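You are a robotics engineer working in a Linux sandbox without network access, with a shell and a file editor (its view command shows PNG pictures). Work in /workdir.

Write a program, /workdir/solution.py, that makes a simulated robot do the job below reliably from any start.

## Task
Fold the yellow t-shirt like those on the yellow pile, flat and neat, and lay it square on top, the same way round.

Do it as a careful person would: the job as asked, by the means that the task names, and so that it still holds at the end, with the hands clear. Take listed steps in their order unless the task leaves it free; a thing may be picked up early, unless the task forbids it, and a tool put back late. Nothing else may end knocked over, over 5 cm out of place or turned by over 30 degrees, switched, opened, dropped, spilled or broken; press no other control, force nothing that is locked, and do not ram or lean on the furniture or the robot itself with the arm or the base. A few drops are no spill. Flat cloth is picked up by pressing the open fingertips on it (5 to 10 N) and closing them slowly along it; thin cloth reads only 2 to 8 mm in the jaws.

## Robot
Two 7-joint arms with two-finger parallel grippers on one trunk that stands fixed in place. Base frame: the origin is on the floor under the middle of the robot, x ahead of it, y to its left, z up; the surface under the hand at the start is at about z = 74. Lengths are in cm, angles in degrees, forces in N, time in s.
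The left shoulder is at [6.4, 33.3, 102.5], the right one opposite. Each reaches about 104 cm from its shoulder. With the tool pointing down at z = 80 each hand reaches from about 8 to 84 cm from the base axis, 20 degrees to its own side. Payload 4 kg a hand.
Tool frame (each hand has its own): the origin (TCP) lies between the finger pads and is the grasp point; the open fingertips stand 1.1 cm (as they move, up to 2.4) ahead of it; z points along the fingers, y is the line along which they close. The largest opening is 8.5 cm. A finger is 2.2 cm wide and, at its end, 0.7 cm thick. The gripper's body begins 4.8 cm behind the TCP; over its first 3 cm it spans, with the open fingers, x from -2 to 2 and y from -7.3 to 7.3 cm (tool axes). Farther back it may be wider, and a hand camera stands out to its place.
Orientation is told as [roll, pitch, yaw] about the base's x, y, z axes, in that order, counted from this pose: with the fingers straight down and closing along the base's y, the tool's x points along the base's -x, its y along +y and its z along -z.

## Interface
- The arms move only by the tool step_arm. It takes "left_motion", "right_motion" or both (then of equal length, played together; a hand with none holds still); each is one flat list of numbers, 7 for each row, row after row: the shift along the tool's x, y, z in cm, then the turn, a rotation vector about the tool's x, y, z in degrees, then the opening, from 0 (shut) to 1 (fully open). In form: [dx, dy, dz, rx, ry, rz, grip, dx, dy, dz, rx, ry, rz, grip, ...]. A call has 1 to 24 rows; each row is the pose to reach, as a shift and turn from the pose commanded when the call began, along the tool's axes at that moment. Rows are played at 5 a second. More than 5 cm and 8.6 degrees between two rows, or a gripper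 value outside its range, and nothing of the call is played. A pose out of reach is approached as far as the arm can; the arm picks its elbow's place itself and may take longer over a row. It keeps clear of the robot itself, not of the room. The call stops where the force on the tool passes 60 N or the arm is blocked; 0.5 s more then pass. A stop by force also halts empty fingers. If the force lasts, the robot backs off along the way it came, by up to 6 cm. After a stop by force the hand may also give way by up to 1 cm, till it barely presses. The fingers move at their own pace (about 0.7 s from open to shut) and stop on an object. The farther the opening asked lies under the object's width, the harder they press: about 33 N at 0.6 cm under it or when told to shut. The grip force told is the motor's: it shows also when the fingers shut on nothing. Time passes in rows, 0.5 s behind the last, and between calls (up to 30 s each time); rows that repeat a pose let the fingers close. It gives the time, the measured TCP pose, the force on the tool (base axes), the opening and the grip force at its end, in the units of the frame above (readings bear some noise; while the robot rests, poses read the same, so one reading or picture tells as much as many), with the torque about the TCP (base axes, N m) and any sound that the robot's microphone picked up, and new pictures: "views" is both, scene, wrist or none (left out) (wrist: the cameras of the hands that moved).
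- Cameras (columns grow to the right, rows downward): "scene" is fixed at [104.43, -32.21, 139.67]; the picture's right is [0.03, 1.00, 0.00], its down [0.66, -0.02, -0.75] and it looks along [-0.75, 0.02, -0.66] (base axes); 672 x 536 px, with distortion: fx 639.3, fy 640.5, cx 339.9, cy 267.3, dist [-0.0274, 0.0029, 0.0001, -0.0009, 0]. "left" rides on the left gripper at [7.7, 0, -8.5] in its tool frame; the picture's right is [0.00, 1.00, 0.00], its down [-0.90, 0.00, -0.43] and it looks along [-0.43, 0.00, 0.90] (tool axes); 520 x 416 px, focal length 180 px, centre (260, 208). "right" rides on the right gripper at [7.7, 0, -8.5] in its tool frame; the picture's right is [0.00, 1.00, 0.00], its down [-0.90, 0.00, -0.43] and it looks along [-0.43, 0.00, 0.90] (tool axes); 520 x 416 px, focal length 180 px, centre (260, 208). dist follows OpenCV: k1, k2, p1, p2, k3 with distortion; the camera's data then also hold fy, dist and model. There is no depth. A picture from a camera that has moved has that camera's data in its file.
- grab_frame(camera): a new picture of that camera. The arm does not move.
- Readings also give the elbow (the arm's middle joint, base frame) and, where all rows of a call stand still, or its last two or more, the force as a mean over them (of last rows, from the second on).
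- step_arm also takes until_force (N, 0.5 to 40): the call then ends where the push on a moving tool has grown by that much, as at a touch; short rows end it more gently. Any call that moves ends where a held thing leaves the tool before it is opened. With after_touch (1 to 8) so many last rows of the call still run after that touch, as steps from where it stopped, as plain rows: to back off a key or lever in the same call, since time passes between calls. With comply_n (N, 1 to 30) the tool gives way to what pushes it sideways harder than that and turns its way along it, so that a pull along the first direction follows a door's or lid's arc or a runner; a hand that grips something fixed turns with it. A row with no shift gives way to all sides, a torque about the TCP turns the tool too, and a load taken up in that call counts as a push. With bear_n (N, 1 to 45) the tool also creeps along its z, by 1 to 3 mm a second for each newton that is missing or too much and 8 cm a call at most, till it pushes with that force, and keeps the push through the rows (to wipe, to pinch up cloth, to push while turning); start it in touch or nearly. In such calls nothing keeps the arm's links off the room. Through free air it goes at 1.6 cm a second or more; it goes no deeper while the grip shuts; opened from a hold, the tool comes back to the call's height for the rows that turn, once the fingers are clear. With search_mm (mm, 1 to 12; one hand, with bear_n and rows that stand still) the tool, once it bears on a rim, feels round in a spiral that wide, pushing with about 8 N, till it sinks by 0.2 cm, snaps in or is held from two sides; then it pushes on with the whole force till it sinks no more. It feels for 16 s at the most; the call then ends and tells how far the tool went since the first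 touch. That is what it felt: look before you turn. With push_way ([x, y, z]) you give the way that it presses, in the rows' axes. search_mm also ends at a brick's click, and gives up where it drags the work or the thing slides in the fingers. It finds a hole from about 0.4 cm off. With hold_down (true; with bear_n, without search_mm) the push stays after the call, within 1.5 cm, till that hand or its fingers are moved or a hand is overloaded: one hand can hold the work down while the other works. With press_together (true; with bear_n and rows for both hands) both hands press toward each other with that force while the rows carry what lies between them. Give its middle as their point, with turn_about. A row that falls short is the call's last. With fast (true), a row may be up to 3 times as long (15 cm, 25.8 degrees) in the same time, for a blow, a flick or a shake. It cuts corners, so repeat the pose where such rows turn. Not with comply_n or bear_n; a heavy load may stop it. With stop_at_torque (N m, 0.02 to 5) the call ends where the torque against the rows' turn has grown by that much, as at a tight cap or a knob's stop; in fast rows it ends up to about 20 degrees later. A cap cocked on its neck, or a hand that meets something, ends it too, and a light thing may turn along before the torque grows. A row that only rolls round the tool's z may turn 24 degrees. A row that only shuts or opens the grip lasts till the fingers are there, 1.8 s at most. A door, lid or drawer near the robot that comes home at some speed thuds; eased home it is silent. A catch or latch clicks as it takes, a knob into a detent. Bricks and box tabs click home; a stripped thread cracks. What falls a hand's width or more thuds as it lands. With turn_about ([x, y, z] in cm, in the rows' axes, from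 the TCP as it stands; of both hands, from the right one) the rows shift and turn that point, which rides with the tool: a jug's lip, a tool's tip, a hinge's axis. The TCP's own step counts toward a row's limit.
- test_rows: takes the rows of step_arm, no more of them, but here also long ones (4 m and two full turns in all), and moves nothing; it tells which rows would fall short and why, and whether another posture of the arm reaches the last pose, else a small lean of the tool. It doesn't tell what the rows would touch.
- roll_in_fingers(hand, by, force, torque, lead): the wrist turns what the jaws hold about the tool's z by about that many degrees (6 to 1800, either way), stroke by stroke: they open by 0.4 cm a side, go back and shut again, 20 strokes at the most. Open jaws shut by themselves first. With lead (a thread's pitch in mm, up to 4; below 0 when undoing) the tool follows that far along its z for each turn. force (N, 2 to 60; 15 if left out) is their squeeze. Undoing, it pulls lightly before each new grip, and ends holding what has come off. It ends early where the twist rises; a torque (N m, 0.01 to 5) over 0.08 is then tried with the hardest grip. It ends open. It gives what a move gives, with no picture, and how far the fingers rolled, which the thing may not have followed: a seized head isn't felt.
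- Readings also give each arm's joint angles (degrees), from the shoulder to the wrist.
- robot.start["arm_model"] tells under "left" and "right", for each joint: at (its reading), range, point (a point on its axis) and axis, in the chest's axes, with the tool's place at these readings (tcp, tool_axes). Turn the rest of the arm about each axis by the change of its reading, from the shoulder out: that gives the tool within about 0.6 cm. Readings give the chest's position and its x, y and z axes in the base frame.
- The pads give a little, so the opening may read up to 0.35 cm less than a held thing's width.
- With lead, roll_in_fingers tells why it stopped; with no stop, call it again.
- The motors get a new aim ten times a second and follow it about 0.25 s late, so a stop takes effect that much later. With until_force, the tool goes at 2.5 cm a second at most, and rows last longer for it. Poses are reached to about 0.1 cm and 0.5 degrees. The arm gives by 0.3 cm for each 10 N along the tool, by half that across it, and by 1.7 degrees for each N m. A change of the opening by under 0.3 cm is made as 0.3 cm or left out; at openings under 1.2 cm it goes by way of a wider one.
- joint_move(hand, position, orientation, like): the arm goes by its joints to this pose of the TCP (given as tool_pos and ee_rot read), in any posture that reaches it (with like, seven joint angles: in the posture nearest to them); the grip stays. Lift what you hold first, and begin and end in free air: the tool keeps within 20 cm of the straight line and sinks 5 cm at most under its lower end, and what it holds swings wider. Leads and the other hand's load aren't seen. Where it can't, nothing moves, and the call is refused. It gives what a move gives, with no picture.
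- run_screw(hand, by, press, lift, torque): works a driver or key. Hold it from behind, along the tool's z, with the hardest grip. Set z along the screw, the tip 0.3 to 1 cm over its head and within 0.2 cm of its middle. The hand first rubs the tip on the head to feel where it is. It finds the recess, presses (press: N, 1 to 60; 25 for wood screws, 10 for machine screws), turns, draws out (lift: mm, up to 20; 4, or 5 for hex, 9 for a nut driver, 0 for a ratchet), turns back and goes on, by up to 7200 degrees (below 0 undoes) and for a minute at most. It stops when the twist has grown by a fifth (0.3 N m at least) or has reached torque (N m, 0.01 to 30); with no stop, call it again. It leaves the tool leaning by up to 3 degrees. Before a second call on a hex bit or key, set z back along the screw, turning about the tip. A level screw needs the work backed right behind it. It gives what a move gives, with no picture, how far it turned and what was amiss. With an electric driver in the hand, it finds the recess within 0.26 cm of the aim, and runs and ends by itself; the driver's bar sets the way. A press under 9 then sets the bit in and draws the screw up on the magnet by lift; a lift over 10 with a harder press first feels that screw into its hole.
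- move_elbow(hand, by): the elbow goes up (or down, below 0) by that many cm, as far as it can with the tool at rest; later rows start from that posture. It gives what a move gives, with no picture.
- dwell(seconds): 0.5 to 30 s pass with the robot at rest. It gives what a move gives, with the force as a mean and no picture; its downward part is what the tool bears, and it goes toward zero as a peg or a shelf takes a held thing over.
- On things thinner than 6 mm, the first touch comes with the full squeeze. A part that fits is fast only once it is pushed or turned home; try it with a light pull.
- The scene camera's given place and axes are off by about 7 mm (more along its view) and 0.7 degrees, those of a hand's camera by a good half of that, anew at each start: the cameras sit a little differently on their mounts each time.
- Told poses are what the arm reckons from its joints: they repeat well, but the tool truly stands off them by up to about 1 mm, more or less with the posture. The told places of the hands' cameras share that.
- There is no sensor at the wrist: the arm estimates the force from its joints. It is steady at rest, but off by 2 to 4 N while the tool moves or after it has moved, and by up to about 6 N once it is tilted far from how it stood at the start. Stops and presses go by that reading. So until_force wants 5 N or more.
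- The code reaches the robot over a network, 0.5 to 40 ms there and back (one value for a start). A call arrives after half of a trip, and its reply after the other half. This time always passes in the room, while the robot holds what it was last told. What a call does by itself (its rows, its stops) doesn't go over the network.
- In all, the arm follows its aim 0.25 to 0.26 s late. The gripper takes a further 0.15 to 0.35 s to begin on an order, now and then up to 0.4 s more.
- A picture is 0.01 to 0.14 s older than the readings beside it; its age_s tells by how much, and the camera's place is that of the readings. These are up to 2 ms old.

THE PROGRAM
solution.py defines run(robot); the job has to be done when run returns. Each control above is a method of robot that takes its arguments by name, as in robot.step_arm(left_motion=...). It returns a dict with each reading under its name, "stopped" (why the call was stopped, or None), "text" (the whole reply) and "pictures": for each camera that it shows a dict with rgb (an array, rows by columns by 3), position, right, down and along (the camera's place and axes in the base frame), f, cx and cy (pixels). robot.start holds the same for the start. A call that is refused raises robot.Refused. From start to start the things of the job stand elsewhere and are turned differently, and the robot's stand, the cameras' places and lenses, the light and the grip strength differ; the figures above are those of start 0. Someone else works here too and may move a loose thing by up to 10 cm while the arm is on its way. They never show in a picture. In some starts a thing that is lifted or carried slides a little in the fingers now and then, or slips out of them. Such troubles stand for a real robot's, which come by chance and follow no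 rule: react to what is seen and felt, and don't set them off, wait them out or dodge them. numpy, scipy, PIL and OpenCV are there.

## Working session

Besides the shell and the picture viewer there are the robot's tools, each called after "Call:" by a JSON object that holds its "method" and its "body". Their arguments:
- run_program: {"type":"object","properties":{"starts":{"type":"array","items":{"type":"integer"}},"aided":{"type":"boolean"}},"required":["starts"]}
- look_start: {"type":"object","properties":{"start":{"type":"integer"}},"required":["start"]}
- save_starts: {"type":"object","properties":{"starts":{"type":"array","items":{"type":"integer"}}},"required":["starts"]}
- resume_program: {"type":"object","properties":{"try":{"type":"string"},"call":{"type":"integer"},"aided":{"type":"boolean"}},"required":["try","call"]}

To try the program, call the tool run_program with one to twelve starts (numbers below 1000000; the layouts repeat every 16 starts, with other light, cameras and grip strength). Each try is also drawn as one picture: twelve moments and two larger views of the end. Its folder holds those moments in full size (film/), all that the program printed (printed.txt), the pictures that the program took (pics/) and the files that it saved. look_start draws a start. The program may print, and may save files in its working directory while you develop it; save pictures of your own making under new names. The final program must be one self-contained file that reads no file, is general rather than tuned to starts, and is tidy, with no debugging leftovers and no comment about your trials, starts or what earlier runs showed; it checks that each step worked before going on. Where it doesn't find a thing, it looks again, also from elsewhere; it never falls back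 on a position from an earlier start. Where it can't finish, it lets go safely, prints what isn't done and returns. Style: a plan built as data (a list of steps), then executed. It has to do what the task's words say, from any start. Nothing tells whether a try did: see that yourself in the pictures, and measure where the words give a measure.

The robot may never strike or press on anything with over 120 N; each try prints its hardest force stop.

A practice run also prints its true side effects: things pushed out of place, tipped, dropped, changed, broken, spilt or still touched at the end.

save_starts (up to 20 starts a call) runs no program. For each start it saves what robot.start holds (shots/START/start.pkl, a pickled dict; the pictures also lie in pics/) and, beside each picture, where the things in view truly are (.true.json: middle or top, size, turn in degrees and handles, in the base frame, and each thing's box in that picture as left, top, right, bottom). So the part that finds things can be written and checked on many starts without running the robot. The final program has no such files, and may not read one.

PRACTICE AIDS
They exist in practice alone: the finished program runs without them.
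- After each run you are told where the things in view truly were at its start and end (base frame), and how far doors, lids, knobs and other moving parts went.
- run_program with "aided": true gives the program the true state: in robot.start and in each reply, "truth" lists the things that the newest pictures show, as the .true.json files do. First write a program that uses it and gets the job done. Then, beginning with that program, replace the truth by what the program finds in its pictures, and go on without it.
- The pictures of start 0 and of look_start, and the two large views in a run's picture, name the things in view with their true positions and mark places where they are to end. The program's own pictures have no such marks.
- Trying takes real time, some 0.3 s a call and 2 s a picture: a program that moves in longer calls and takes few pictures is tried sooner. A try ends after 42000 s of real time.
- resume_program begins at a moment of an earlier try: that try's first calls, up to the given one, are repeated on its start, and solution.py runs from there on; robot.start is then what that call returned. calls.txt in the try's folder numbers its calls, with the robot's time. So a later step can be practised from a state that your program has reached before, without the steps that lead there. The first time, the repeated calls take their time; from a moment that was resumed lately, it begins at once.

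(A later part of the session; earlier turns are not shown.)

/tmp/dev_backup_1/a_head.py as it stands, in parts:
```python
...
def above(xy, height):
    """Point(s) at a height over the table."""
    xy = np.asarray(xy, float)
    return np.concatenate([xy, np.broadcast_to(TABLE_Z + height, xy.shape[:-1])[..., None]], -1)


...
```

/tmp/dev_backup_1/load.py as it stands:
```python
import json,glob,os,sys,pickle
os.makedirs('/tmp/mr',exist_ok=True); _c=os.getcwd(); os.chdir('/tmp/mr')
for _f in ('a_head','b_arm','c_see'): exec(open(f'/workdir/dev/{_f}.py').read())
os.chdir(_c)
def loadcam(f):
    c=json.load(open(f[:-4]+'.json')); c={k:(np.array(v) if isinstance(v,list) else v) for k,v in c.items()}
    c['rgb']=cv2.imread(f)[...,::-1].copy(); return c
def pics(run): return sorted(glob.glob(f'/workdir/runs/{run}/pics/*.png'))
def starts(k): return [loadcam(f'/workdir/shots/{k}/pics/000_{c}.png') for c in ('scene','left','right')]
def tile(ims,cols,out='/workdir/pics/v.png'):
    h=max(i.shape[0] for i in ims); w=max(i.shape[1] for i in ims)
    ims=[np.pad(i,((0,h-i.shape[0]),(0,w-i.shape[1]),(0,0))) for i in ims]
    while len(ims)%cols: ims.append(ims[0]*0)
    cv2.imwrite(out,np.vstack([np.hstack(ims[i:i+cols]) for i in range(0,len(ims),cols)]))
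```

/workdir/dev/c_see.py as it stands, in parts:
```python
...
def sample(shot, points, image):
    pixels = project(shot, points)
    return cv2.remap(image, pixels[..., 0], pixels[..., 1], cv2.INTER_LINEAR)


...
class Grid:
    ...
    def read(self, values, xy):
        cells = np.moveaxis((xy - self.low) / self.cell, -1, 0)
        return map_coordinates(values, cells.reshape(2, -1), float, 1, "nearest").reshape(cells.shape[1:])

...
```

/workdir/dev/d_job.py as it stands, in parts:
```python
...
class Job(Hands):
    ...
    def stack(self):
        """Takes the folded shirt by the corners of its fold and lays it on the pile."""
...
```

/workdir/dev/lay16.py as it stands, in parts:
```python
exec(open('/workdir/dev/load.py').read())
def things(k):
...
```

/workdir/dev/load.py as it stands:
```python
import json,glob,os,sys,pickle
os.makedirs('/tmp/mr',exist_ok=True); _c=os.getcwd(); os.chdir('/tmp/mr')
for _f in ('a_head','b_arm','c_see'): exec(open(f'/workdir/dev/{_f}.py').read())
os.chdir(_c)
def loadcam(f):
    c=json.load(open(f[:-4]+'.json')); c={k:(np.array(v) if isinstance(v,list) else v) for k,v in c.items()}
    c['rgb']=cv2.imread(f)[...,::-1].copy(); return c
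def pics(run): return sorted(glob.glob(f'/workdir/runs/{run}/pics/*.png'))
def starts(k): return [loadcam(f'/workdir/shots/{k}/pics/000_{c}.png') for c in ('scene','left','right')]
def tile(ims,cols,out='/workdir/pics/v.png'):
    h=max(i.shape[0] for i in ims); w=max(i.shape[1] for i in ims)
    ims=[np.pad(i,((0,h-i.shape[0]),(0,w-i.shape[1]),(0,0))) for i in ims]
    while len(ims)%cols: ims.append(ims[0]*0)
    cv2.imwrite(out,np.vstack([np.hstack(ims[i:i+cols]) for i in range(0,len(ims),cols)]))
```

```bash
cd /workdir; cat dev/e3.py
```

```text
SHIRT = np.array([(15.7, 0), (15.7, 29), (22, 27.4), (26, 35.6), (14.2, 41.9), (5.3, 44.8)])
FOLD, LENGTH = 9.3, 44.8

def pile_box(p, m=2):
    c = np.array(p['centre'][:2]); x = way(p['yaw']); y = left_of(x)
    return np.array([above(c + i * (9.5 + m) * x + j * (11.5 + m) * y, z) for i in (-1, 1) for j in (-1, 1) for z in (0, 7)])

class Job(Arms):
    def note(s, r):
        ps = [t for t in r.get('truth', []) if t['name'].startswith('folded') and t['centre'][2] > 78]
        if ps: s.pile = ps[0]
        return super().note(r)

    def cloth_pixels(s, shot):
        r, g, b = channels(shot); m = (is_cloth(shot) | ((r > g) & (r - b > 0.1 * r) & (r > 150) & grown(is_cloth(shot), 6))).astype(np.uint8)
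        uv = project(shot, pile_box(s.pile, 1))
        if (uv > -99).all(): cv2.fillConvexPoly(m, cv2.convexHull(uv.astype(np.int32)), 0)
        return m > 0

    def cloth(s, shot, grid, height=0.4):
        return largest(opened(sample_mask(shot, above(grid.xy, height), s.cloth_pixels(shot)) & (ROOM.read(s.inside, grid.xy) > -0.5), 1))

    def survey(s):
        shots = [{k: np.array(v) if isinstance(v, list) else v for k, v in p.items()} for p in (s.robot.start['pictures'][h] for h in HANDS)]
        into, near = front_edge(largest(table_seen(shots))); right = -left_of(into)
        foot = lambda h: SHOULDER[h][:2] + into * (near - SHOULDER[h][:2] @ into)
        s.into = into
        goals = {'right': view_pose('right', foot('right') - right * 22 + into * 30, 54), 'left': view_pose('left', foot('left') - right * 18 + into * 26, 46)}
        s.go({h: s.half_turn(h, goals[h]) for h in HANDS}, goals, fast=True); s.show('survey')
        shots += [s.picture('left'), s.picture('right')]
        green = table_seen(shots); top = hull(largest(green))
        s.inside = np.minimum(ROOM.depth(top), ROOM.xy @ into - near - 1.2)
        heap = s.cloth(shots[-1], ROOM)
        s.room = ROOM.depth(~opened((s.inside > 1.5) & ~green & ~grown(heap, 4), 3))
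        cv2.imwrite('map.png', np.dstack([np.clip(s.room * 20, 0, 255), np.clip(s.inside * 20, 0, 255), heap * 255]).astype(np.uint8))
        return shots[-1], ROOM.xy[heap].mean(0)

    def trouble(s, xy, spare=2.5):
        return (over(2.5 - ROOM.read(s.room, xy)) ** 2 + over(spare - ROOM.read(s.inside, xy)) ** 2) / 8

    def cramped(s, xy):
        return over(7 - ROOM.read(s.room, xy)) ** 2 / 4

    def place(s, span, side, drop, back, shape, later, keep=1.0):
        """shape: (s, t, spare) points; later: pairs of (s, t) points or (None, point)"""
        spots = ROOM.xy[::5, ::5][(s.inside[::5, ::5] > 2) & (s.room[::5, ::5] > 4)]
        spots = spots[effort('left', spots) < 50]
        a0, b0 = (s.tip(h)[:2] for h in HANDS); now = angle(b0 - a0)
        turn = np.arange(-135, 136, 7.5)
        A = np.repeat(spots, len(turn), 0); turn = np.tile(turn, len(spots)); E = way(now + turn); N = side * left_of(E)
        at = lambda p: A + p[0] * E + p[1] * N
        cost = keep * (turn / 60) ** 2 + np.linalg.norm(at((span / 2, drop / 2)) - (a0 + b0) / 2, axis=1) / 60
        for h, x in zip(HANDS, (0, span)):
            cost += effort(h, at((x, 0))) / 2 + effort(h, at((x, back)), drop + 2) + s.cramped(at((x, -2)))
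        ok = cost < max(50, cost.min() + 20); A, E, N, cost = A[ok], E[ok], N[ok], cost[ok]
        for p in shape:
            cost += np.maximum(s.trouble(at(p), p[2]), s.trouble(at((p[0], p[1] * back / drop)), p[2] - 2))
        ok = np.argsort(cost)[:1500]; A, E, N, cost = A[ok], E[ok], N[ok], cost[ok]
        cost += crowding(at((0, 0)), at((span, 0))) + crowding(at((0, back)), at((span, back)), drop + 2)
        for p, q, free in later:
            P, Q = at(p), at(q); cost += s.cramped(P) + s.cramped(Q); c = effort('left', P) + effort('right', Q) + crowding(P, Q)
            cost += np.minimum(c, effort('left', Q) + effort('right', P) + crowding(Q, P)) if free else c
        i = np.argmin(cost); log(f'   place cost {cost[i]:.1f} turn {wrap(angle(E[i]) - now):.0f} A {r1(A[i])} e {angle(E[i]):.0f}')
        return A[i], E[i], N[i], cost[i]

    def pinch(s, spots, axes, w=3.5, rest=0.35, shifts={}, clear=1.2, press=8):
        low = {h: above(spots[h], rest + 1.1 * axes[h][2, 0]) for h in spots}
        s.travel({h: (low[h] + UP * (clear + 1 + 2 * abs(axes[h][2, 0])) - 6 * axes[h][:, 2], axes[h], w) for h in spots})
        s.go({h: (low[h] + UP * clear,) for h in spots})
        F0 = {h: s.push(h) for h in spots}
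        st = s.go({**{h: (low[h] - UP * 0.7,) for h in spots}, 'step': 0.5}, until_force=6)
        dz = {h: s.tip(h)[2] - low[h][2] for h in spots}; F1 = {h: s.push(h) for h in spots}
        more = {h: np.clip((press - (F1[h] - F0[h])) / 18, 0.15, 0.5) + 0.2 * axes[h][2, 0] for h in spots}
        deep = {h: s.tip(h) - UP * more[h] for h in spots}
        s.go({h: (deep[h],) for h in spots}, {**{h: (deep[h] + np.r_[shifts.get(h, np.zeros(2)), 0], None, 1.5) for h in spots}, 'rows': 2 if shifts else 1}, {h: (None, None, 0) for h in spots})
        for h in spots: log(f'   pinch {h} at {r1(spots[h])} head {wrap(heading_of(axes[h])):.0f} lean {np.degrees(np.arcsin(axes[h][2,0])):.0f} stop {bool(st)} dz {dz[h]:.2f} F {F0[h]} {F1[h]} {s.push(h)} more {more[h]:.2f} width {s.width(h)}')
        return [h for h in spots if s.width(h) < 0.08]

    def pinch_sure(s, spots, axes, inward, **kw):
        for k in range(3):
            missed = s.pinch(spots, axes, **kw)
            if not missed: return
            s.go({h: (s.tip(h) + UP * 2, None, 3.5) for h in missed})
            spots = {h: spots[h] + 0.8 * inward[h] for h in missed}; kw['press'] = 11
        raise RuntimeError('no hold')

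    def pinch_one(s, h, xy, inward, **kw):
        s.pinch_sure({h: xy}, stances({h: above(xy, 0)}, {h: [bearing(h, xy)]}, s.body(HANDS[h == 'left'])), {h: inward}, **kw)

    def pinch_line(s, p, q, w, rest):
        cost = lambda a, b: effort('left', a) + effort('right', b) + crowding(a, b)
        swapped = cost(q, p) < cost(p, q)
        ends = dict(zip(HANDS, (q, p) if swapped else (p, q))); e = unit(ends['right'] - ends['left']); inward = {'left': e, 'right': -e}
        axes = stances({h: above(ends[h] + 2 * inward[h], 0) for h in HANDS}, {h: [angle(e), angle(-e)] for h in HANDS})
        along = {h: abs(axes[h][:2, 1] @ e) for h in HANDS}
        spots = {h: ends[h] + inward[h] * (1.5 + (w / 2 - 0.6) * along[h]) for h in HANDS}
        s.pinch_sure(spots, axes, inward, w=w, rest=rest, shifts={h: inward[h] * along[h] * w / 2 for h in HANDS})
        return swapped, np.linalg.norm(s.tip('left')[:2] - ends['left'])

    def lay(s, A, E, N, span, ramp, rest):
        now = {h: s.tip(h) for h in HANDS}; turn = wrap(angle(E) - angle(now['right'][:2] - now['left'][:2]))
        end = {'left': A, 'right': A + span * E}
        axes = stances({h: above(end[h], rest) for h in HANDS}, {h: [heading_of(s.axes(h)) + turn] for h in HANDS})
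        back, rise = ramp[0]
        m0 = now['left'][:2]; m1 = A + N * back; span0 = np.linalg.norm((now['left'] - now['right'])[:2])
        legs = []; n = 2 + int(abs(turn) > 40); h0 = min(now[h][2] for h in HANDS) - TABLE_Z
        R0 = {h: s.axes(h) for h in HANDS}
        for k in range(1, n + 1):
            f = k / n; g = f ** 1.4; e = way(angle(E) - turn * (1 - g)); m = m0 + (m1 - m0) * g; sp = span0 + (span - span0) * f
            legs.append({h: (above(m + sg * e * sp, h0 + (rise - h0) * f), Slerp([0, 1], Rotation.from_matrix([R0[h], axes[h]]))(g).as_matrix()) for h, sg in zip(HANDS, (0, 1))})
        legs.append({'left': (), 'rows': 3})
        legs += [{**{h: (above(end[h] + N * x, z), axes[h]) for h in HANDS}, 'step': 3.5} for x, z in ramp[1:]]
        lift = {h: rest + 0.3 + 1.1 * axes[h][2, 0] for h in HANDS}
        legs.append({**{h: (above(end[h] + N * 3, lift[h] + 1.5), axes[h]) for h in HANDS}, 'step': 4})
        legs.append({**{h: (above(end[h], lift[h]), axes[h]) for h in HANDS}, 'rows': 2})
        st = s.go(*legs); s.show('laid')
        if st: raise RuntimeError('stopped')

    def let_go(s, hands, out, look, height, w=3.0):
        tips = {h: s.tip(h) for h in hands}; out = np.r_[out, 0]
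        sweep = {h: tips[h] + out * (0.5 + 2.5 * abs(s.axes(h)[:, 1] @ out)) for h in hands}
        s.go({h: (None, None, w) for h in hands}, {**{h: (sweep[h] + UP * 0.2,) for h in hands}, 'rows': 2}, {h: (sweep[h] + UP * 4 - 3 * s.axes(h)[:, 2],) for h in hands})
        goal = {'right': view_pose('right', look, height)}
        if 'left' in hands:
            b = bearing('left', tips['left']); goal['left'] = (above(tips['left'][:2] - way(b) * 16 + way(b + 90) * 14, 22), tool(b, 20), FULL_OPEN)
        s.travel(goal, [{h: (s.tip(h) + UP * 7,) for h in hands}]); s.show('look')
        shot = s.picture('right'); s.tell()
        if 'left' in hands: s.picture('left')
        return shot

def edge(grid, mask, x, sign, half=1.0):
    """where the cloth ends along the grid's second axis, at first coordinate x"""
    rows = np.abs(grid.own[:, 0, 0] - x) <= half; ys = grid.own[0, :, 1]
    return sign * np.median([(sign * ys[m]).max() for m in mask[rows] if m.any()])

def key_of(robot):
    return KEY[tuple(np.round(robot.start['right_tool_pos'][:2], 0))]

def run(robot):
    J = Job(robot); k = key_of(robot)
    w = [3.0, 4.0][k % 2]; rise2, back2 = [(12, 11), (15, 13), (18, 15)][k % 3]; grip = k // 2 % 3
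    log('start', k, 'w', w, 'second', rise2, back2, 'grip', grip)
    try: steps(J, w, rise2, back2, grip)
    except Exception as e:
        import traceback; log(traceback.format_exc()); print('failed', repr(e)[:100])

def steps(J, w, rise2, back2, grip):
    shot, centre = J.survey()
    # 1 tip
    b = bearing('left', centre)
    J.go({'right': view_pose('right', centre, 32)}, fast=True); shot = J.picture('right')
    G = Grid(centre, way(0), (-30, 30, -30, 30), 0.25); M = J.cloth(shot, G); C = outline(M)
    D = disc(12).astype(np.float32); share = cv2.filter2D(M.astype(np.float32), -1, D / D.sum())[tuple(C.T)]
    tip = G.xy[tuple(C[np.argmin(share)])]; P = G.xy[M]; inw = unit(P[np.linalg.norm(P - tip, axis=1) < 4].mean(0) - tip)
    log('   tip', r1(tip), share.min(), 'neck', J.truth['neck'])
    J.pinch_one('right', tip + 1.8 * inw, inw, clear=2.5); J.show('tip')
    # tail
    spots = ROOM.xy[::5, ::5][(J.inside[::5, ::5] > 5) & (J.room[::5, ::5] > 6)]; spots = spots[effort('left', spots) < 3]
    ang = np.arange(0, 360, 7.5); A = np.repeat(spots, len(ang), 0); E = way(np.tile(ang, len(spots)))
    cost = effort('left', A) + effort('right', A - 5 * E, 52) + effort('right', A + 47 * E, 10) + crowding(A, A + 47 * E)
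    for x in (-5, 10, 20, 30): cost += J.trouble(A + x * E + 7 * left_of(E)) + J.trouble(A + x * E - 7 * left_of(E))
    cost += J.trouble(A + 44 * E, 4) + J.cramped(A + 46 * E) + J.cramped(A) + (wrap(angle(E) - angle(SHOULDER['right'][:2] + 50 * J.into - SHOULDER['left'][:2]) + 15) / 60) ** 2 + np.linalg.norm(A - tip, axis=1) / 60
    i = np.argmin(cost); A, E = A[i], E[i]; log('   tail plan', r1(A), angle(E), cost[i])
    up = above(A - 5 * E, 52); end = above(A + 46 * E, 10); bl = bearing('left', A)
    park = (above(A - way(bl) * 34 + way(bl + 90) * 14, 28), tool(bl, 30))
    J.go({'right': (J.tip('right') + UP * 14,)}, {'right': (up, tool(bearing('right', up))), 'left': park}, {'right': (), 'rows': 2},
         {'right': ((up + end) / 2,)}, {'right': (end, tool(bearing('right', end))), 'left': view_pose('left', A, 30)}); J.show('tail laid')
    shot = J.picture('left'); J.tell(); J.picture('right')
    G = Grid(A, E, (-25, 20, -20, 20), 0.25); P = G.xy[J.cloth(shot, G)]
    tail = P[np.argmax(np.linalg.norm(P - end[:2], axis=1))]; inw = unit(P[np.linalg.norm(P - tail, axis=1) < 4].mean(0) - tail)
    J.pinch_one('left', tail + 1.8 * inw, inw); J.show('tail')
    # 2 spread by the diagonal
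    span = np.linalg.norm(J.tip('left') - J.tip('right')) + 1; log('   span', span)
    shape = [(0, 0, 3), (span, 0, 3), (12, 28, 4), (6, 14, 3), (27, 24, 0), (40, 20, 0), (span / 2, 0, 3)]
    plans = [(J.place(span, side, 28, 34, shape, [((0, 0), (12, 27), False)], keep=0.5), side) for side in (1, -1)]
    (A, E, N, _), side = min(plans, key=lambda p: p[0][3])
    J.lay(A, E, N, span, [(34, 30), (24, 23)], 1.0)
    shot = J.let_go(['right'], -N, A + 20 * E + 14 * N, 42)
    G = Grid(A, E, (-25, 60, -45, 45), 0.25); P = G.xy[J.cloth(shot, G)]; P = P[np.linalg.norm(P - A, axis=1) < 36]
    corner = P[np.argmax(P @ (0.94 * N - 0.34 * E))]
    K = np.array(J.truth['own_corners'])[:2, :2]; held = np.argmin(np.linalg.norm(K - A, axis=1))
    log('   corner', r1(corner), 'far', np.linalg.norm(corner - A), 'held', held, np.linalg.norm(K[held] - A), 'off truth', np.linalg.norm(corner - K[1 - held]))
    if np.linalg.norm(corner - K[1 - held]) > 5: corner = K[1 - held]
    inw = unit(P[np.linalg.norm(P - corner, axis=1) < 4].mean(0) - corner)
    J.pinch_one('right', corner + 2.0 * inw, inw); J.show('hem')
    # 3 lay by the hem, face up
    span = 28.0; side = 1 if held == 0 else -1; c = span / 2
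    shape = [(c + sg * x, y - 1, -3 if x > 20 else 2.5) for x, y in SHIRT for sg in (-1, 1)] + [(c + sg * 15.7, 15, 2.5) for sg in (-1, 1)]
    plans = [(J.place(span, side, 44, 51, shape, [((c + sg * FOLD, 1), (c + sg * FOLD, 41), True)], keep=0.3), sg) for sg in (-1, 1)]
    (A, E, N, _), sg = min(plans, key=lambda p: p[0][3])
    J.lay(A, E, N, span, [(51, 46), (39, 38)], 0.6)
    shot = J.let_go(HANDS, -N, A + c * E + 21 * N, 50)
    # 4 first side
    K = np.array(J.truth['own_corners'])[:2, :2]; neck = np.array(J.truth['neck'][:2]); o = K.mean(0); ey = unit(neck - o); ex = -left_of(ey)
    G = Grid(o, ex, (-35, 35, -12, 56), 0.25); M = J.cloth(shot, G)
    log('   flat: hem', np.linalg.norm(K[0] - K[1]), 'len', np.linalg.norm(neck - o), 'area', M.sum() / 16, 'face', np.sign((K[1] - K[0]) @ ex))
    def line(x): return [o + x * ex + edge(G, M, x, sn) * ey for sn in (-1, 1)]
    both = lambda a, b: min(effort('left', a) + effort('right', b) + crowding(a, b), effort('left', b) + effort('right', a) + crowding(b, a))
    sg = min((-1, 1), key=lambda g: both(*line(g * FOLD)) + 0.1 * np.linalg.norm(o + g * FOLD * ex - SHOULDER['left'][:2]))
    swapped, inset = J.pinch_line(*line(sg * FOLD), w, 0.35); J.show('first side')
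    a, b = (J.tip(h)[:2] for h in HANDS); span = np.linalg.norm(b - a); side = np.sign(left_of(b - a) @ ex) * -sg
    S = lambda y: (43.5 - y if swapped else y) - inset
    shape = [(S(y), x + FOLD - 1, -3 if x > 20 else 2.5) for x, y in SHIRT] + [(S(0), 0, 3), (S(43), 0, 3), (S(15), 24, 2.5)]
    A, E, N, _ = J.place(span, side, 34, 31, shape, [((0, 18), (span, 18), False), ((S(22), 2), (S(22), 16), True)])
    J.lay(A, E, N, span, [(31, 35), (28, 25), (21, 19)], 0.8)
    shot = J.let_go(HANDS, -N, A + span / 2 * E + 14 * N, 44)
    # 5 second side
    G = Grid(A, E, (-15, 55, -45, 45), 0.25); M = J.cloth(shot, G)
    xs = np.arange(6, span - 5, 2.0); fit = np.polyfit(xs, [edge(G, M, x, -side) for x in xs], 1); log('   fold edge', fit)
    o = A + fit[1] * left_of(E); E = unit(E + fit[0] * left_of(E)); N = side * left_of(E)
    G = Grid(o, -left_of(E), (-45, 45, -15, 55), 0.25); M = J.cloth(shot, G); wide = 2 * FOLD - 0.3
    sw2, _ = J.pinch_line(*[o + wide * N + edge(G, M, -side * wide, sn) * E for sn in (-1, 1)], w, 0.4); J.show('second side')
    a, b = (J.tip(h)[:2] for h in HANDS); span = np.linalg.norm(b - a)
    J.lay(a - 0.5 * N, unit(b - a), -N, span, [(back2, rise2)], 1.2)
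    centre = (a + b) / 2 - FOLD * N
    shot = J.let_go(HANDS, N, centre, 40)
    # 6 half
    ey = -E if swapped else E
    G = Grid(centre, -left_of(ey), (-25, 25, -35, 35), 0.25); M = J.cloth(shot, G, 0.8)
    y0, y1 = (np.mean([edge(G, M, x, sn) for x in (-6, 6)]) for sn in (-1, 1)); half = (y0 + y1) / 2 - 0.3
    G = Grid(centre, ey, (-35, 35, -25, 25), 0.25); M = J.cloth(shot, G, 0.8)
    ends = [centre + half * ey + edge(G, M, half, sn) * left_of(ey) for sn in (-1, 1)]
    log('   strip length', y1 - y0, 'widths', r1([edge(G, M, x, 1) - edge(G, M, x, -1) for x in np.linspace(y0 + 3, y1 - 4, 6)]))
    J.pinch_line(*ends, w + 0.5, 0.7); J.show('half')
    a, b = (J.tip(h)[:2] for h in HANDS); span = np.linalg.norm(b - a); side = np.sign(left_of(b - a) @ ey)
    A, E, N, _ = J.place(span, side, 22, 27, [(x, y, 3) for x in (-3, span + 3) for y in (0, 11, 22)], [], keep=4)
    J.lay(A, E, N, span, [(27, 24), (18, 17.5)], 1.8)
    centre = A + span / 2 * E + 10 * N
    shot = J.let_go(HANDS, -N, centre, 34)
    # 7 onto the pile
    G = Grid(centre, -left_of(N), (-25, 25, -25, 25), 0.25); M = J.cloth(shot, G, 1.2)
    x0, x1 = np.percentile(G.own[M][:, 0], [2, 98]); xm = (x0 + x1) / 2; y0 = edge(G, M, xm, -1, 3); y1 = G.own[M][:, 1].max()
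    log('   package', x1 - x0, y1 - y0, 'area', M.sum() / 16)
    wide, inset = [(4.0, 2.6), (6.5, 3.6), (7.0, 2.2)][grip]
    spot = centre - xm * left_of(N) + (y0 + inset) * N
    collar = way(J.pile['yaw'] + 90); goal = np.array(J.pile['centre'][:2]) - collar * (11.45 - inset + 0.5); turn = wrap(angle(collar) - angle(N))
    head = min((angle(N) + 90, angle(N) - 90), key=lambda hd: max(abs(wrap(hd - bearing('right', spot))), abs(wrap(hd + turn - bearing('right', goal)))))
    J.pinch_sure({'right': spot}, stances({'right': above(spot, 0)}, {'right': [head]}, J.body('left')), {'right': N}, w=wide, rest=1.3, clear=1.8, press=10); J.show('package')
    head = heading_of(J.axes('right')); top = 6.2; up = above(goal + collar * 23, top + 24)
    J.go({'right': (above(spot + N * 8, 22),)}, {'right': (above((spot + 8 * N + up[:2]) / 2, top + 26), tool(head + turn / 2))}, {'right': (up, tool(head + turn))}, {'right': (), 'rows': 2})
    J.picture('left'); J.picture('scene'); J.picture('right')
    J.go({'right': (above(goal + collar * 2, top + 3), tool(head + turn)), 'step': 3.5}, {'right': (above(goal, top + 2), tool(head + turn)), 'rows': 2}); J.show('on pile')
    J.let_go(['right'], -collar, np.array(J.pile['centre'][:2]), 36, w=4.0); log('   pile', J.pile)
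```

```bash
cd /workdir; cat dev/world.py; ls runs/005_start5 runs/005_start5/pics; cat runs/005_start5/log.txt | cut -c1-260 | head -120
```

```text
"""Crude single-layer cloth for the mock (no self-collision): checks logic and directions only."""
import numpy as np, cv2, json
from scipy.spatial import Delaunay
HALF=[(0,0),(15.7,0),(15.7,29.5),(22,27.4),(26,35.6),(14.2,41.9),(5.3,44.8),(3,43.3),(0,42.8)]
POLY=np.array(HALF+[(-x,y) for x,y in HALF[-2:0:-1]])
class World:
    def __init__(s,m,T,seed=0,flat=None):
        s.T=T; s.rng=np.random.default_rng(seed); tr=m.start['truth']
        s.piles=[t for t in tr if t['name'].startswith('folded')]; s.pile=max(s.piles,key=lambda t:t['centre'][2])
        sh=[t for t in tr if t['name']=='yellow t-shirt'][0]; c=np.array(sh['centre']); s.uL=T.uv(c)[0]-39
        B=np.vstack([np.linspace(a,b,max(1,round(np.linalg.norm(b-a)/2.4)),endpoint=False) for a,b in zip(POLY,np.roll(POLY,-1,0))])
        G=np.array([(x+1.2*(j%2),y) for j,y in enumerate(np.arange(0,46,2.1)) for x in np.arange(-27.6,27,2.4)])
        P32=POLY.astype(np.float32); G=G[[cv2.pointPolygonTest(P32,tuple(map(float,g)),True)>1.2 for g in G]]
        s.X=X=np.vstack([B,G]); F=Delaunay(X).simplices
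        s.F=F=F[[cv2.pointPolygonTest(P32,tuple(map(float,X[f].mean(0))),True)>0.2 for f in F]]
        E=np.unique(np.sort(np.vstack([F[:,[0,1]],F[:,[1,2]],F[:,[0,2]]]),1),axis=0)
        cols=[]; 
        for e in E[s.rng.permutation(len(E))]:
            for used,l in cols:
                if e[0] not in used and e[1] not in used: used|=set(e); l.append(e); break
            else: cols.append((set(e),[e]))
        s.cols=[(np.array(l)[:,0],np.array(l)[:,1],np.linalg.norm(X[np.array(l)[:,0]]-X[np.array(l)[:,1]],axis=1)) for _,l in cols]
        D=np.linalg.norm(X[:,None]-X[None],axis=2); s.D=D
        s.bi,s.bj=np.where(np.triu((D>3.6)&(D<5.2))); s.bl=D[s.bi,s.bj]
        nk=(np.array(sh['neck'])-c)[:2]; nk/=np.linalg.norm(nk); R=np.array([[nk[1],-nk[0]],nk])
        Y=X-[0,22]; r=np.linalg.norm(Y,axis=1)[:,None]; k=.36+.2*np.exp(-np.linalg.norm(X-[5.3,44.8],axis=1)[:,None]/5)
        s.P=np.c_[c[:2]+(Y*k)@R,76+2*np.sin(X[:,0]*.8)*np.cos(X[:,1]*.7)]
        s.V=s.P*0; s.held={}; s.layer=np.zeros(len(X)); s.k=0; s.last={}; s.frozen=True
        if flat is not None: s.P=flat(X); s.frozen=False
        s.key=[int(np.argmin(np.linalg.norm(X-p,axis=1))) for p in ((-15.7,0),(15.7,0),(26,35.6),(-26,35.6),(0,42.8))]
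    def ground(s,P):
        uv=s.T.uv(P); g=np.where(uv[:,1]>1.2,74.1,1.0); g=np.where(P[:,2]<71,1.0,g)
        c=np.array(s.pile['centre']); a=np.radians(s.pile['yaw']); d=P[:,:2]-c[:2]
        on=(np.abs(d@[np.cos(a),np.sin(a)])<9.6)&(np.abs(d@[-np.sin(a),np.cos(a)])<11.6)&(P[:,2]>78)
        return np.where(on,80.3,g)
    def step(s,m):
        tips={}
        for h in('left','right'):
            p,R=m.pose(h); tips[h]=t=p+R[:,2]*2.0
            if m.w[h]<0.6 and h not in s.held:
                d=np.linalg.norm((s.P-t)*[1,1,.4],axis=1); i=np.where(d<min(2.4,d.min()+.9))[0]
                i=np.where(np.linalg.norm(s.X-[6,43.5],axis=1)<1.8)[0] if s.frozen else i; s.held[h]=(i,(s.P[i]-t)*(0 if s.frozen else .5)); s.frozen&=len(i)==0
            if m.w[h]>1.5: s.held.pop(h,None)
        c=np.array(s.pile['centre']); a=np.radians(s.pile['yaw']); ex=np.array([np.cos(a),np.sin(a)]); ey=np.array([-ex[1],ex[0]]); t=tips['right']; d=t[:2]-c[:2]
        if t[2]<77 and abs(d@ex)<10.55 and abs(d@ey)<12.55 and 'right' in s.last:
            mv=np.r_[(t-s.last['right'])[:2],0]; s.P[s.P[:,2]>80]+=mv
            for q in s.piles: q['centre']=(np.array(q['centre'])+mv).round(2).tolist()
        if s.frozen or (not s.held and np.abs(s.V).max()<2): s.last=tips; return
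        n=18; dt=.02; P=s.P
        for k in range(n):
            s.V=s.V*.93; s.V[:,2]-=981*dt*.8; Q=P+s.V*dt; g=s.ground(P); pen=np.maximum(g-Q[:,2],0)
            d=Q[s.bj]-Q[s.bi]; l=np.linalg.norm(d,axis=1)+1e-9; c=d*(np.minimum(l-s.bl,0)/l*.004)[:,None]
            for a in range(3): Q[:,a]+=np.bincount(s.bi,c[:,a],len(Q))-np.bincount(s.bj,c[:,a],len(Q))
            for it in range(4):
                for h,(i,off) in s.held.items():
                    if len(i):
                        t=s.last.get(h,tips[h])+(tips[h]-s.last.get(h,tips[h]))*(k+1)/n; Q[i]=t+off
                        r=Q-t; l=np.linalg.norm(r,axis=1)+1e-9; L=s.D[i].min(0)+1.2; Q-=r*(np.maximum(l-L,0)/l)[:,None]
                for i,j,L in s.cols:
                    d=Q[j]-Q[i]; l=np.sqrt((d*d).sum(1))+1e-9; c=d*((l-L)/l*.5)[:,None]; Q[i]+=c; Q[j]-=c
            on=Q[:,2]<g; d=(Q-P)[:,:2]; l=np.linalg.norm(d,axis=1)+1e-9
            Q[:,:2]-=d*(on*np.minimum(1,.7*np.maximum(pen,g-Q[:,2])/l))[:,None]; Q[:,2]=np.maximum(Q[:,2],g)
            s.V=(Q-P)/dt; P=Q
        s.P=P; s.k+=1; s.layer[P[:,2]>g+.8]=s.k; s.last=tips
    def taut(s,m):
        i,j=(s.held[h][0] for h in('left','right'))
        return len(i)*len(j)>0 and np.linalg.norm(s.last['left']-s.last['right'])>np.linalg.norm(s.X[i].mean(0)-s.X[j].mean(0))+.5
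    def truth(s):
        K=s.P[s.key].round(1).tolist()
        return [{'name':'yellow t-shirt','centre':s.P.mean(0).round(1).tolist(),'own_corners':K[:4],'neck':K[4],'corners':K[:4],'top_z':s.P[:,2].max(),'lies_open':0}]+s.piles
    def width(s,h,w): return 0.46 if h in s.held and len(s.held[h][0]) else w
    def paint(s,im,cam,P,X,F,order):
        d=P-cam['position']; z=d@cam['along']; uv=np.c_[d@cam['right'],d@cam['down']]/np.maximum(z,.1)[:,None]*cam['f']+[cam['cx'],cam['cy']]
        for f in F[order]:
            if z[f].min()<3: continue
            n=np.cross(P[f[1]]-P[f[0]],P[f[2]]-P[f[0]]); e1,e2=X[f[1]]-X[f[0]],X[f[2]]-X[f[0]]
            front=(n@(cam['position']-P[f[0]]))*(e1[0]*e2[1]-e1[1]*e2[0])>0; c=X[f].mean(0); col=(200,160,50)
            if front and (np.hypot(c[0],c[1]-26)<5 or np.hypot(abs(c[0])-3.6,c[1]-30.8)<1.7): col=(130,88,55)
            if front and np.hypot(c[0],c[1]-23.8)<2.1: col=(220,205,175)
            cv2.fillConvexPoly(im,(uv[f]*16).astype(np.int32),col,cv2.LINE_8,4)
    def render(s,cam):
        x,y=np.meshgrid((np.arange(520)-260)/180.5,(np.arange(416)-208)/180.5)
        d=cam['along']+x[...,None]*cam['right']+y[...,None]*cam['down']; t=(74-cam['position'][2])/np.minimum(d[...,2],-1e-3)
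        uv=s.T.uv(cam['position']+t[...,None]*d); im=np.zeros((416,520,3),np.uint8)+np.uint8([80,76,70])
        im[(uv[...,1]>1.2)&(uv[...,1]<78)&(uv[...,0]>s.uL-26)&(uv[...,0]<s.uL+104)]=(120,160,135)
        im[(uv[...,1]>9)&(uv[...,1]<42)&(uv[...,0]>s.uL-24)&(uv[...,0]<s.uL)]=(40,70,160)
        c=np.array(s.pile['centre']); a=np.radians(s.pile['yaw']); ex=np.array([np.cos(a),np.sin(a),0]); ey=np.array([-ex[1],ex[0],0])
        X=s.X.copy(); F=s.F[(np.abs(X[s.F].mean(1)[:,0])<9.9)&(X[s.F].mean(1)[:,1]>21.4)]; X[:,0]=X[:,0].clip(-8.6,8.6); X[:,1]=X[:,1].clip(22.8,43.8)
        for z in (74.5,76,77.5,79,80.2): s.paint(im,cam,np.array([c[0],c[1],z])+X[:,:1]*ex+(X[:,1:]-33.35)*ey,s.X,F,np.arange(len(F)))
        s.paint(im,cam,s.P+[0,0,.2],s.X,s.F,np.argsort(s.layer[s.F].mean(1)+s.P[s.F,2].mean(1)))
        im[335:]=25; im[240:,:180]=25; im[240:,340:]=25
        return cv2.GaussianBlur(im,(0,0),.6)
    def top(s):
        cam=dict(position=s.T.at(15,25,75),right=s.T.u,down=-s.T.v,along=np.array([0,0,-1.]),f=180.5,cx=260,cy=208)
        return s.render(cam)[130:290,120:400]
runs/005_start5:
calls.txt
film
film.png
log.txt
map.png
pics
printed.txt
solution.py

runs/005_start5/pics:
000_left.json
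000_left.png
000_right.json
000_right.png
000_scene.json
000_scene.png
002_left.json
002_left.png
003_right.json
003_right.png
005_right.json
005_right.png
015_left.json
015_left.png
016_right.json
016_right.png
029_right.json
029_right.png
041_right.json
041_right.png
042_left.json
042_left.png
055_right.json
055_right.png
056_left.json
056_left.png
067_right.json
067_right.png
068_left.json
068_left.png
079_right.json
079_right.png
080_left.json
080_left.png
087_left.json
087_left.png
088_scene.json
088_scene.png
089_right.json
089_right.png
093_right.json
093_right.png
start 5 w 4.0 second 18 15 grip 2
[1] survey t=3.1 
    l: [70.6, -12.3, 106.8] head -35 lean 32 F[0.2, -0.7, -0.3] w8.51 q[51, 50, 55, 40, -49, 71, 17] 
    r: [52.4, -53.5, 115.8] head -23 lean 12 F[1.8, 0.2, -2.4] w8.51 q[-58, 30, -70, 60, 34, 95, -22]
   tip [71.8, -39.4] 0.28930816 neck [70.9, -44.1, 74.1]
   pinch right at [70.6, -40.7] head -7 lean 0 stop True dz -0.06 F -0.5 0.3 6.0 more 0.40 width 0.29
[9] tip t=11.4 
    l: [70.6, -12.3, 106.8] head -35 lean 32 F[1.1, 0.7, 0.3] w8.51 q[51, 50, 54, 41, -49, 71, 18] 
    r: [70.8, -40.9, 74.4] head -7 lean 0 F[0.0, -2.3, 6.0] w0.29 q[-24, 71, -51, 54, 50, 72, -24]
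   tail plan [62.5, -30.0] -82.50000000000001 0.8632771480694822
[11] tail laid t=19.9 
    l: [56.4, -23.1, 91.4] head -48 lean 18 F[0.0, 0.1, -1.4] w8.51 q[64, 58, 49, 46, -46, 71, 18] 
    r: [68.6, -75.6, 84.0] head -34 lean 9 F[-0.4, -1.0, -1.0] w0.29 q[-41, 72, -46, 23, 44, 82, -9]
   truth {'own_corners': [[66.1, -37.0, 74.3], [62.1, -39.6, 77.0], [65.6, -57.5, 78.7], [75.4, -52.3, 75.1]], 'neck': [69.1, -74.4, 82.9], 'lies_open': 0.36, 'top_z': 85.2, 'corners': [[64.1, -73.9, 82.4], [69.4, -76.3, 84.7], [66.1, -37.0, 74.3], [54.1, -46.
   pinch left at [65.8, -39.3] head -51 lean 44 stop True dz -0.09 F -0.7 -0.1 5.1 more 0.55 width 0.38
[17] tail t=34.5 
    l: [65.8, -39.5, 75.0] head -50 lean 44 F[-1.0, 0.0, 5.1] w0.38 q[60, 82, 43, 32, -61, 32, 23] 
    r: [68.5, -75.6, 84.0] head -34 lean 9 F[0.0, -1.6, -0.1] w0.29 q[-41, 72, -46, 23, 44, 82, -9]
   span 38.31478886138405
   place cost 4.4 turn 0 A [57.5, -25.0] e -86
   place cost 0.8 turn 22 A [67.5, -15.0] e -63
[19] laid t=42.1 
    l: [67.5, -15.0, 75.6] head -28 lean 14 F[0.4, 1.0, 1.1] w0.38 q[51, 75, 51, 36, -50, 68, 5] 
    r: [84.8, -49.3, 75.6] head -11 lean 18 F[0.8, 0.2, -1.5] w0.29 q[-21, 77, -45, 33, 49, 62, -14]
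[21] look t=46.8 
    l: [67.5, -15.0, 75.6] head -28 lean 14 F[1.5, 0.0, -1.0] w0.38 q[51, 75, 51, 35, -50, 68, 5] 
    r: [55.9, -38.2, 103.9] head -6 lean 13 F[1.7, -2.1, 0.7] w8.48 q[-46, 30, -66, 84, 34, 73, -28]
   truth {'own_corners': [[65.8, -13.9, 75.7], [46.1, -34.2, 74.3], [64.6, -42.4, 76.6], [61.1, -43.7, 74.1]], 'neck': [84.9, -50.7, 74.5], 'lies_open': 0.52, 'top_z': 77.2, 'corners': [[62.3, -51.1, 75.2], [86.0, -49.7, 76.3], [67.4, -13.9, 74.8], [46.1, -34.
   corner [45.9, -33.8] far 28.619267985048115 held 0 2.0248456731316606 off truth 0.457337864483134
   pinch right at [47.9, -33.8] head -1 lean 0 stop True dz -0.07 F -0.3 1.9 8.2 more 0.32 width 0.19
[26] hem t=53.9 
    l: [67.5, -15.0, 75.6] head -28 lean 14 F[1.7, 0.7, -2.0] w0.38 q[51, 75, 51, 36, -50, 68, 5] 
    r: [48.1, -33.7, 74.3] head -1 lean 1 F[1.3, -0.2, 8.2] w0.19 q[-32, 51, -47, 110, 52, 45, -46]
   place cost 3.2 turn 90 A [42.5, -45.0] e -46
   place cost 17.5 turn 112 A [45.0, -52.5] e -24
[28] laid t=63.8 
    l: [42.5, -44.9, 75.6] head -60 lean 30 F[3.4, 1.3, 0.6] w0.35 q[78, 76, 46, 40, -54, 46, 14] 
    r: [61.7, -65.0, 74.7] head 90 lean 0 F[-1.1, 2.0, -1.6] w0.19 q[-50, 72, -57, 56, 56, 75, 93]
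   TIGHT 30 4.0
[30] look t=69.2 
    l: [48.5, -24.6, 96.0] head -65 lean 20 F[-0.8, 0.7, -0.4] w8.48 q[70, 50, 48, 56, -46, 70, 36] 
    r: [58.6, -39.4, 111.8] head -7 lean 12 F[2.5, -1.5, 0.5] w8.51 q[1, 20, 12, 66, -4, 82, 3]
   truth {'own_corners': [[37.7, -46.3, 74.2], [58.3, -69.4, 74.2], [83.8, -48.3, 74.1], [55.7, -19.4, 71.6]], 'neck': [78.0, -28.3, 74.2], 'lies_open': 0.95, 'top_z': 76.3, 'corners': [[37.6, -47.4, 74.6], [58.3, -69.4, 74.2], [87.0, -48.2, 74.5], [57.7, -19.
   flat: hem 30.951090449287893 len 42.109411062136694 area 1470.4375 face 1.0
   pinch left at [68.9, -24.2] head -2 lean 36 stop True dz -0.22 F 0.2 1.2 6.3 more 0.51 width 0.38
   pinch right at [41.8, -50.9] head 44 lean 0 stop True dz -0.11 F -1.0 2.3 10.7 more 0.26 width 0.45
[36] first side t=80.8 
    l: [67.9, -25.4, 74.9] head -2 lean 37 F[0.1, -1.7, 6.3] w0.38 q[67, 87, 79, 30, -56, 58, -43] 
    r: [42.0, -50.9, 74.4] head 45 lean 0 F[1.2, 0.1, 10.7] w0.45 q[-40, 40, -18, 114, 24, 29, 49]
   place cost 8.3 turn 45 A [60.0, -22.5] e -90
[38] laid t=89.2 
    l: [60.0, -22.3, 75.7] head 14 lean 26 F[1.9, -1.1, 1.5] w0.38 q[69, 84, 78, 30, -55, 75, -57] 
    r: [59.6, -58.8, 75.2] head 89 lean 0 F[0.3, -0.5, -1.0] w0.38 q[-39, 58, -28, 71, 28, 58, 97]
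[40] look t=94.6 
    l: [58.9, -1.1, 96.0] head -46 lean 20 F[-0.1, 0.1, -0.7] w8.51 q[41, 33, 19, 78, -21, 53, 30] 
    r: [65.5, -39.8, 105.8] head -6 lean 12 F[1.1, -0.9, -2.1] w8.51 q[13, 34, 40, 61, -24, 81, 15]
   truth {'own_corners': [[61.7, -59.6, 74.2], [82.6, -60.6, 74.2], [90.2, -27.9, 74.1], [66.5, -25.8, 74.1]], 'neck': [67.6, -17.5, 74.2], 'lies_open': 0.82, 'top_z': 76.6, 'corners': [[56.8, -60.3, 75.9], [82.6, -60.6, 74.2], [89.1, -24.7, 74.9], [55.8, -21.
   fold edge [ 0.03914835 -4.60851648]
   pinch left at [73.5, -17.5] head -77 lean 34 stop True dz -0.32 F -1.6 2.3 4.3 more 0.34 width 0.19
   pinch right at [74.8, -58.8] head -85 lean 10 stop True dz -0.19 F -1.1 0.8 8.2 more 0.37 width 0.38
[46] second side t=106.7 
    l: [73.5, -18.0, 74.8] head -77 lean 34 F[-0.6, 0.1, 4.3] w0.19 q[27, 78, -2, 29, -30, 53, 64] 
    r: [74.9, -58.8, 74.5] head -85 lean 10 F[-2.0, -1.1, 8.2] w0.38 q[-4, 78, 59, 32, -49, 78, -55]
[47] laid t=111.2 
    l: [73.0, -18.0, 75.5] head -72 lean 30 F[0.7, 0.2, 0.2] w0.19 q[30, 77, 2, 28, -26, 56, 54] 
    r: [74.3, -58.7, 75.2] head -86 lean 10 F[0.9, -0.5, -0.5] w0.35 q[-5, 77, 58, 32, -48, 79, -56]
[49] look t=116.3 
    l: [68.8, 2.9, 95.9] head -37 lean 20 F[1.8, 0.0, -0.9] w8.48 q[32, 42, 18, 62, -21, 59, 25] 
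    r: [56.7, -37.8, 101.8] head -5 lean 12 F[1.3, -1.4, -0.9] w8.51 q[9, 19, 21, 87, -8, 64, 8]
   truth {'own_corners': [[62.0, -59.7, 74.2], [69.0, -60.9, 74.2], [68.7, -28.9, 74.1], [66.6, -26.5, 74.5]], 'neck': [68.3, -17.7, 74.2], 'lies_open': 0.53, 'top_z': 76.8, 'corners': [[57.6, -60.6, 74.2], [76.0, -60.0, 75.5], [73.5, -16.7, 75.0], [55.4, -21.
   strip length 42.75 widths [19.0, 18.8, 18.8, 18.5, 18.5, 19.0]
   TIGHT 52 0.8
   TIGHT 53 2.4
   pinch left at [59.0, -40.1] head -29 lean 40 stop False dz -0.54 F 0.9 3.9 7.1 more 0.41 width 0.61
   pinch right at [73.7, -39.6] head -1 lean 0 stop False dz -0.42 F -1.7 3.7 5.1 more 0.15 width 0.58
[55] half t=128.4 
    l: [60.3, -40.2, 75.0] head -29 lean 41 F[0.9, 0.5, 7.1] w0.61 q[68, 83, 40, 26, -19, 40, -34] 
    r: [73.8, -39.7, 74.5] head -1 lean 0 F[0.6, -1.1, 5.1] w0.58 q[-1, 67, 15, 44, -15, 70, 11]
   place cost 6.1 turn -45 A [52.5, -47.5] e -43
[56] laid t=134.3 
    l: [52.3, -47.4, 76.1] head -70 lean 42 F[0.7, 0.2, -0.6] w0.35 q[57, 78, 3, 30, -21, 31, 26] 
    r: [62.2, -56.6, 75.2] head -48 lean 12 F[0.5, -2.4, 1.2] w0.51 q[-19, 66, 19, 47, -22, 80, -13]
[58] look t=139.0 
    l: [56.6, -26.6, 96.2] head -60 lean 20 F[1.5, -0.1, 0.1] w8.51 q[50, 58, 9, 27, -13, 76, 15] 
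    r: [56.8, -43.3, 95.8] head -11 lean 12 F[1.5, -1.0, -1.0] w8.51 q[0, 23, 16, 92, -8, 54, 7]
   truth {'own_corners': [[60.9, -37.8, 74.8], [73.2, -44.9, 74.2], [64.7, -42.9, 74.1], [61.5, -37.5, 74.8]], 'neck': [71.5, -39.3, 74.2], 'lies_open': 0.32, 'top_z': 77.8, 'corners': [[49.1, -48.4, 74.9], [60.8, -59.1, 75.4], [76.0, -41.9, 75.0], [56.8, -31.
   package 22.0 24.0 area 487.125
   pinch right at [54.7, -51.7] head -41 lean 0 stop False dz -0.79 F 0.5 -1.6 6.5 more 0.50 width 0.7
[64] package t=146.6 
    l: [56.6, -26.6, 96.2] head -60 lean 20 F[1.2, 0.7, 0.1] w8.51 q[50, 58, 9, 27, -13, 76, 15] 
    r: [54.9, -51.6, 74.6] head -41 lean 0 F[2.1, 1.0, 6.5] w0.7 q[-10, 48, 18, 91, -20, 44, -4]
[69] on pile t=154.5 
    l: [56.6, -26.6, 96.2] head -60 lean 20 F[1.1, -0.7, 1.2] w8.51 q[50, 58, 9, 27, -13, 76, 15] 
    r: [32.0, -65.6, 82.1] head -105 lean 0 F[2.4, 0.0, -0.5] w0.64 q[-27, 33, 35, 110, -26, 45, -29]
[71] look t=158.0 
    l: [56.6, -26.6, 96.2] head -60 lean 20 F[-1.2, -0.4, 0.4] w8.51 q[50, 58, 9, 27, -13, 76, 15] 
    r: [35.8, -62.9, 97.9] head -45 lean 12 F[1.0, -2.1, 0.1] w8.51 q[-31, 9, 16, 106, -4, 53, 4]
   truth {'own_corners': [[43.8, -67.0, 81.2], [47.0, -73.6, 80.5], [44.9, -65.8, 82.2], [46.4, -64.5, 81.4]], 'neck': [48.5, -71.8, 81.5], 'lies_open': 0.26, 'top_z': 85.5, 'corners': [[28.3, -73.6, 80.9], [48.2, -77.5, 81.8], [48.3, -58.7, 79.8], [30.7, -57.
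   pile {'name': 'folded yellow t-shirt', 'centre': [41.3, -68.4, 79.2], 'size': [18.9, 22.9, 2.1], 'yaw': -108.0, 'tilt': 0, 'foot_top_z': [78.2, 80.2]}
```

```bash
cd /workdir; cat > /tmp/o5.py <<'EOF'
import sys
exec(open('/workdir/dev/load.py').read())
def ortho(f,c=None,R=32,h=0.5,px=5):
    s=loadcam(f)
    if c is None:
        d=s['along']; d=d*0.9+s['down']*-0.1; t=(74-s['position'][2])/d[2]; c=(s['position']+t*d)[:2]
    X,Y=np.meshgrid(np.arange(-R,R,1/px),np.arange(R,-R,-1/px))
    P=above(np.stack([c[0]+Y,c[1]-X],-1),h)
    im=sample(s,P,s['rgb'])[...,::-1].copy(); cv2.putText(im,f.split('/')[-3][4:]+' '+f.split('/')[-1][:3],(3,14),0,.5,(255,255,255),1); return im
ims=[]
for k in sys.argv[1].split(','):
    F=[f for f in pics('005_start'+k) if 'right' in f][5:]
    row=[ortho(f,R=30,px=4.5) for f in F if True][:7]
    row=[r for i,r in enumerate(row) if i!=5][:6]
    while len(row)<6: row.append(np.zeros((270,270,3),np.uint8))
    ims+=row
tile(ims,6)
EOF
python3 /tmp/o5.py 5,0,1,2,3,4
```

```text
(no output)
```

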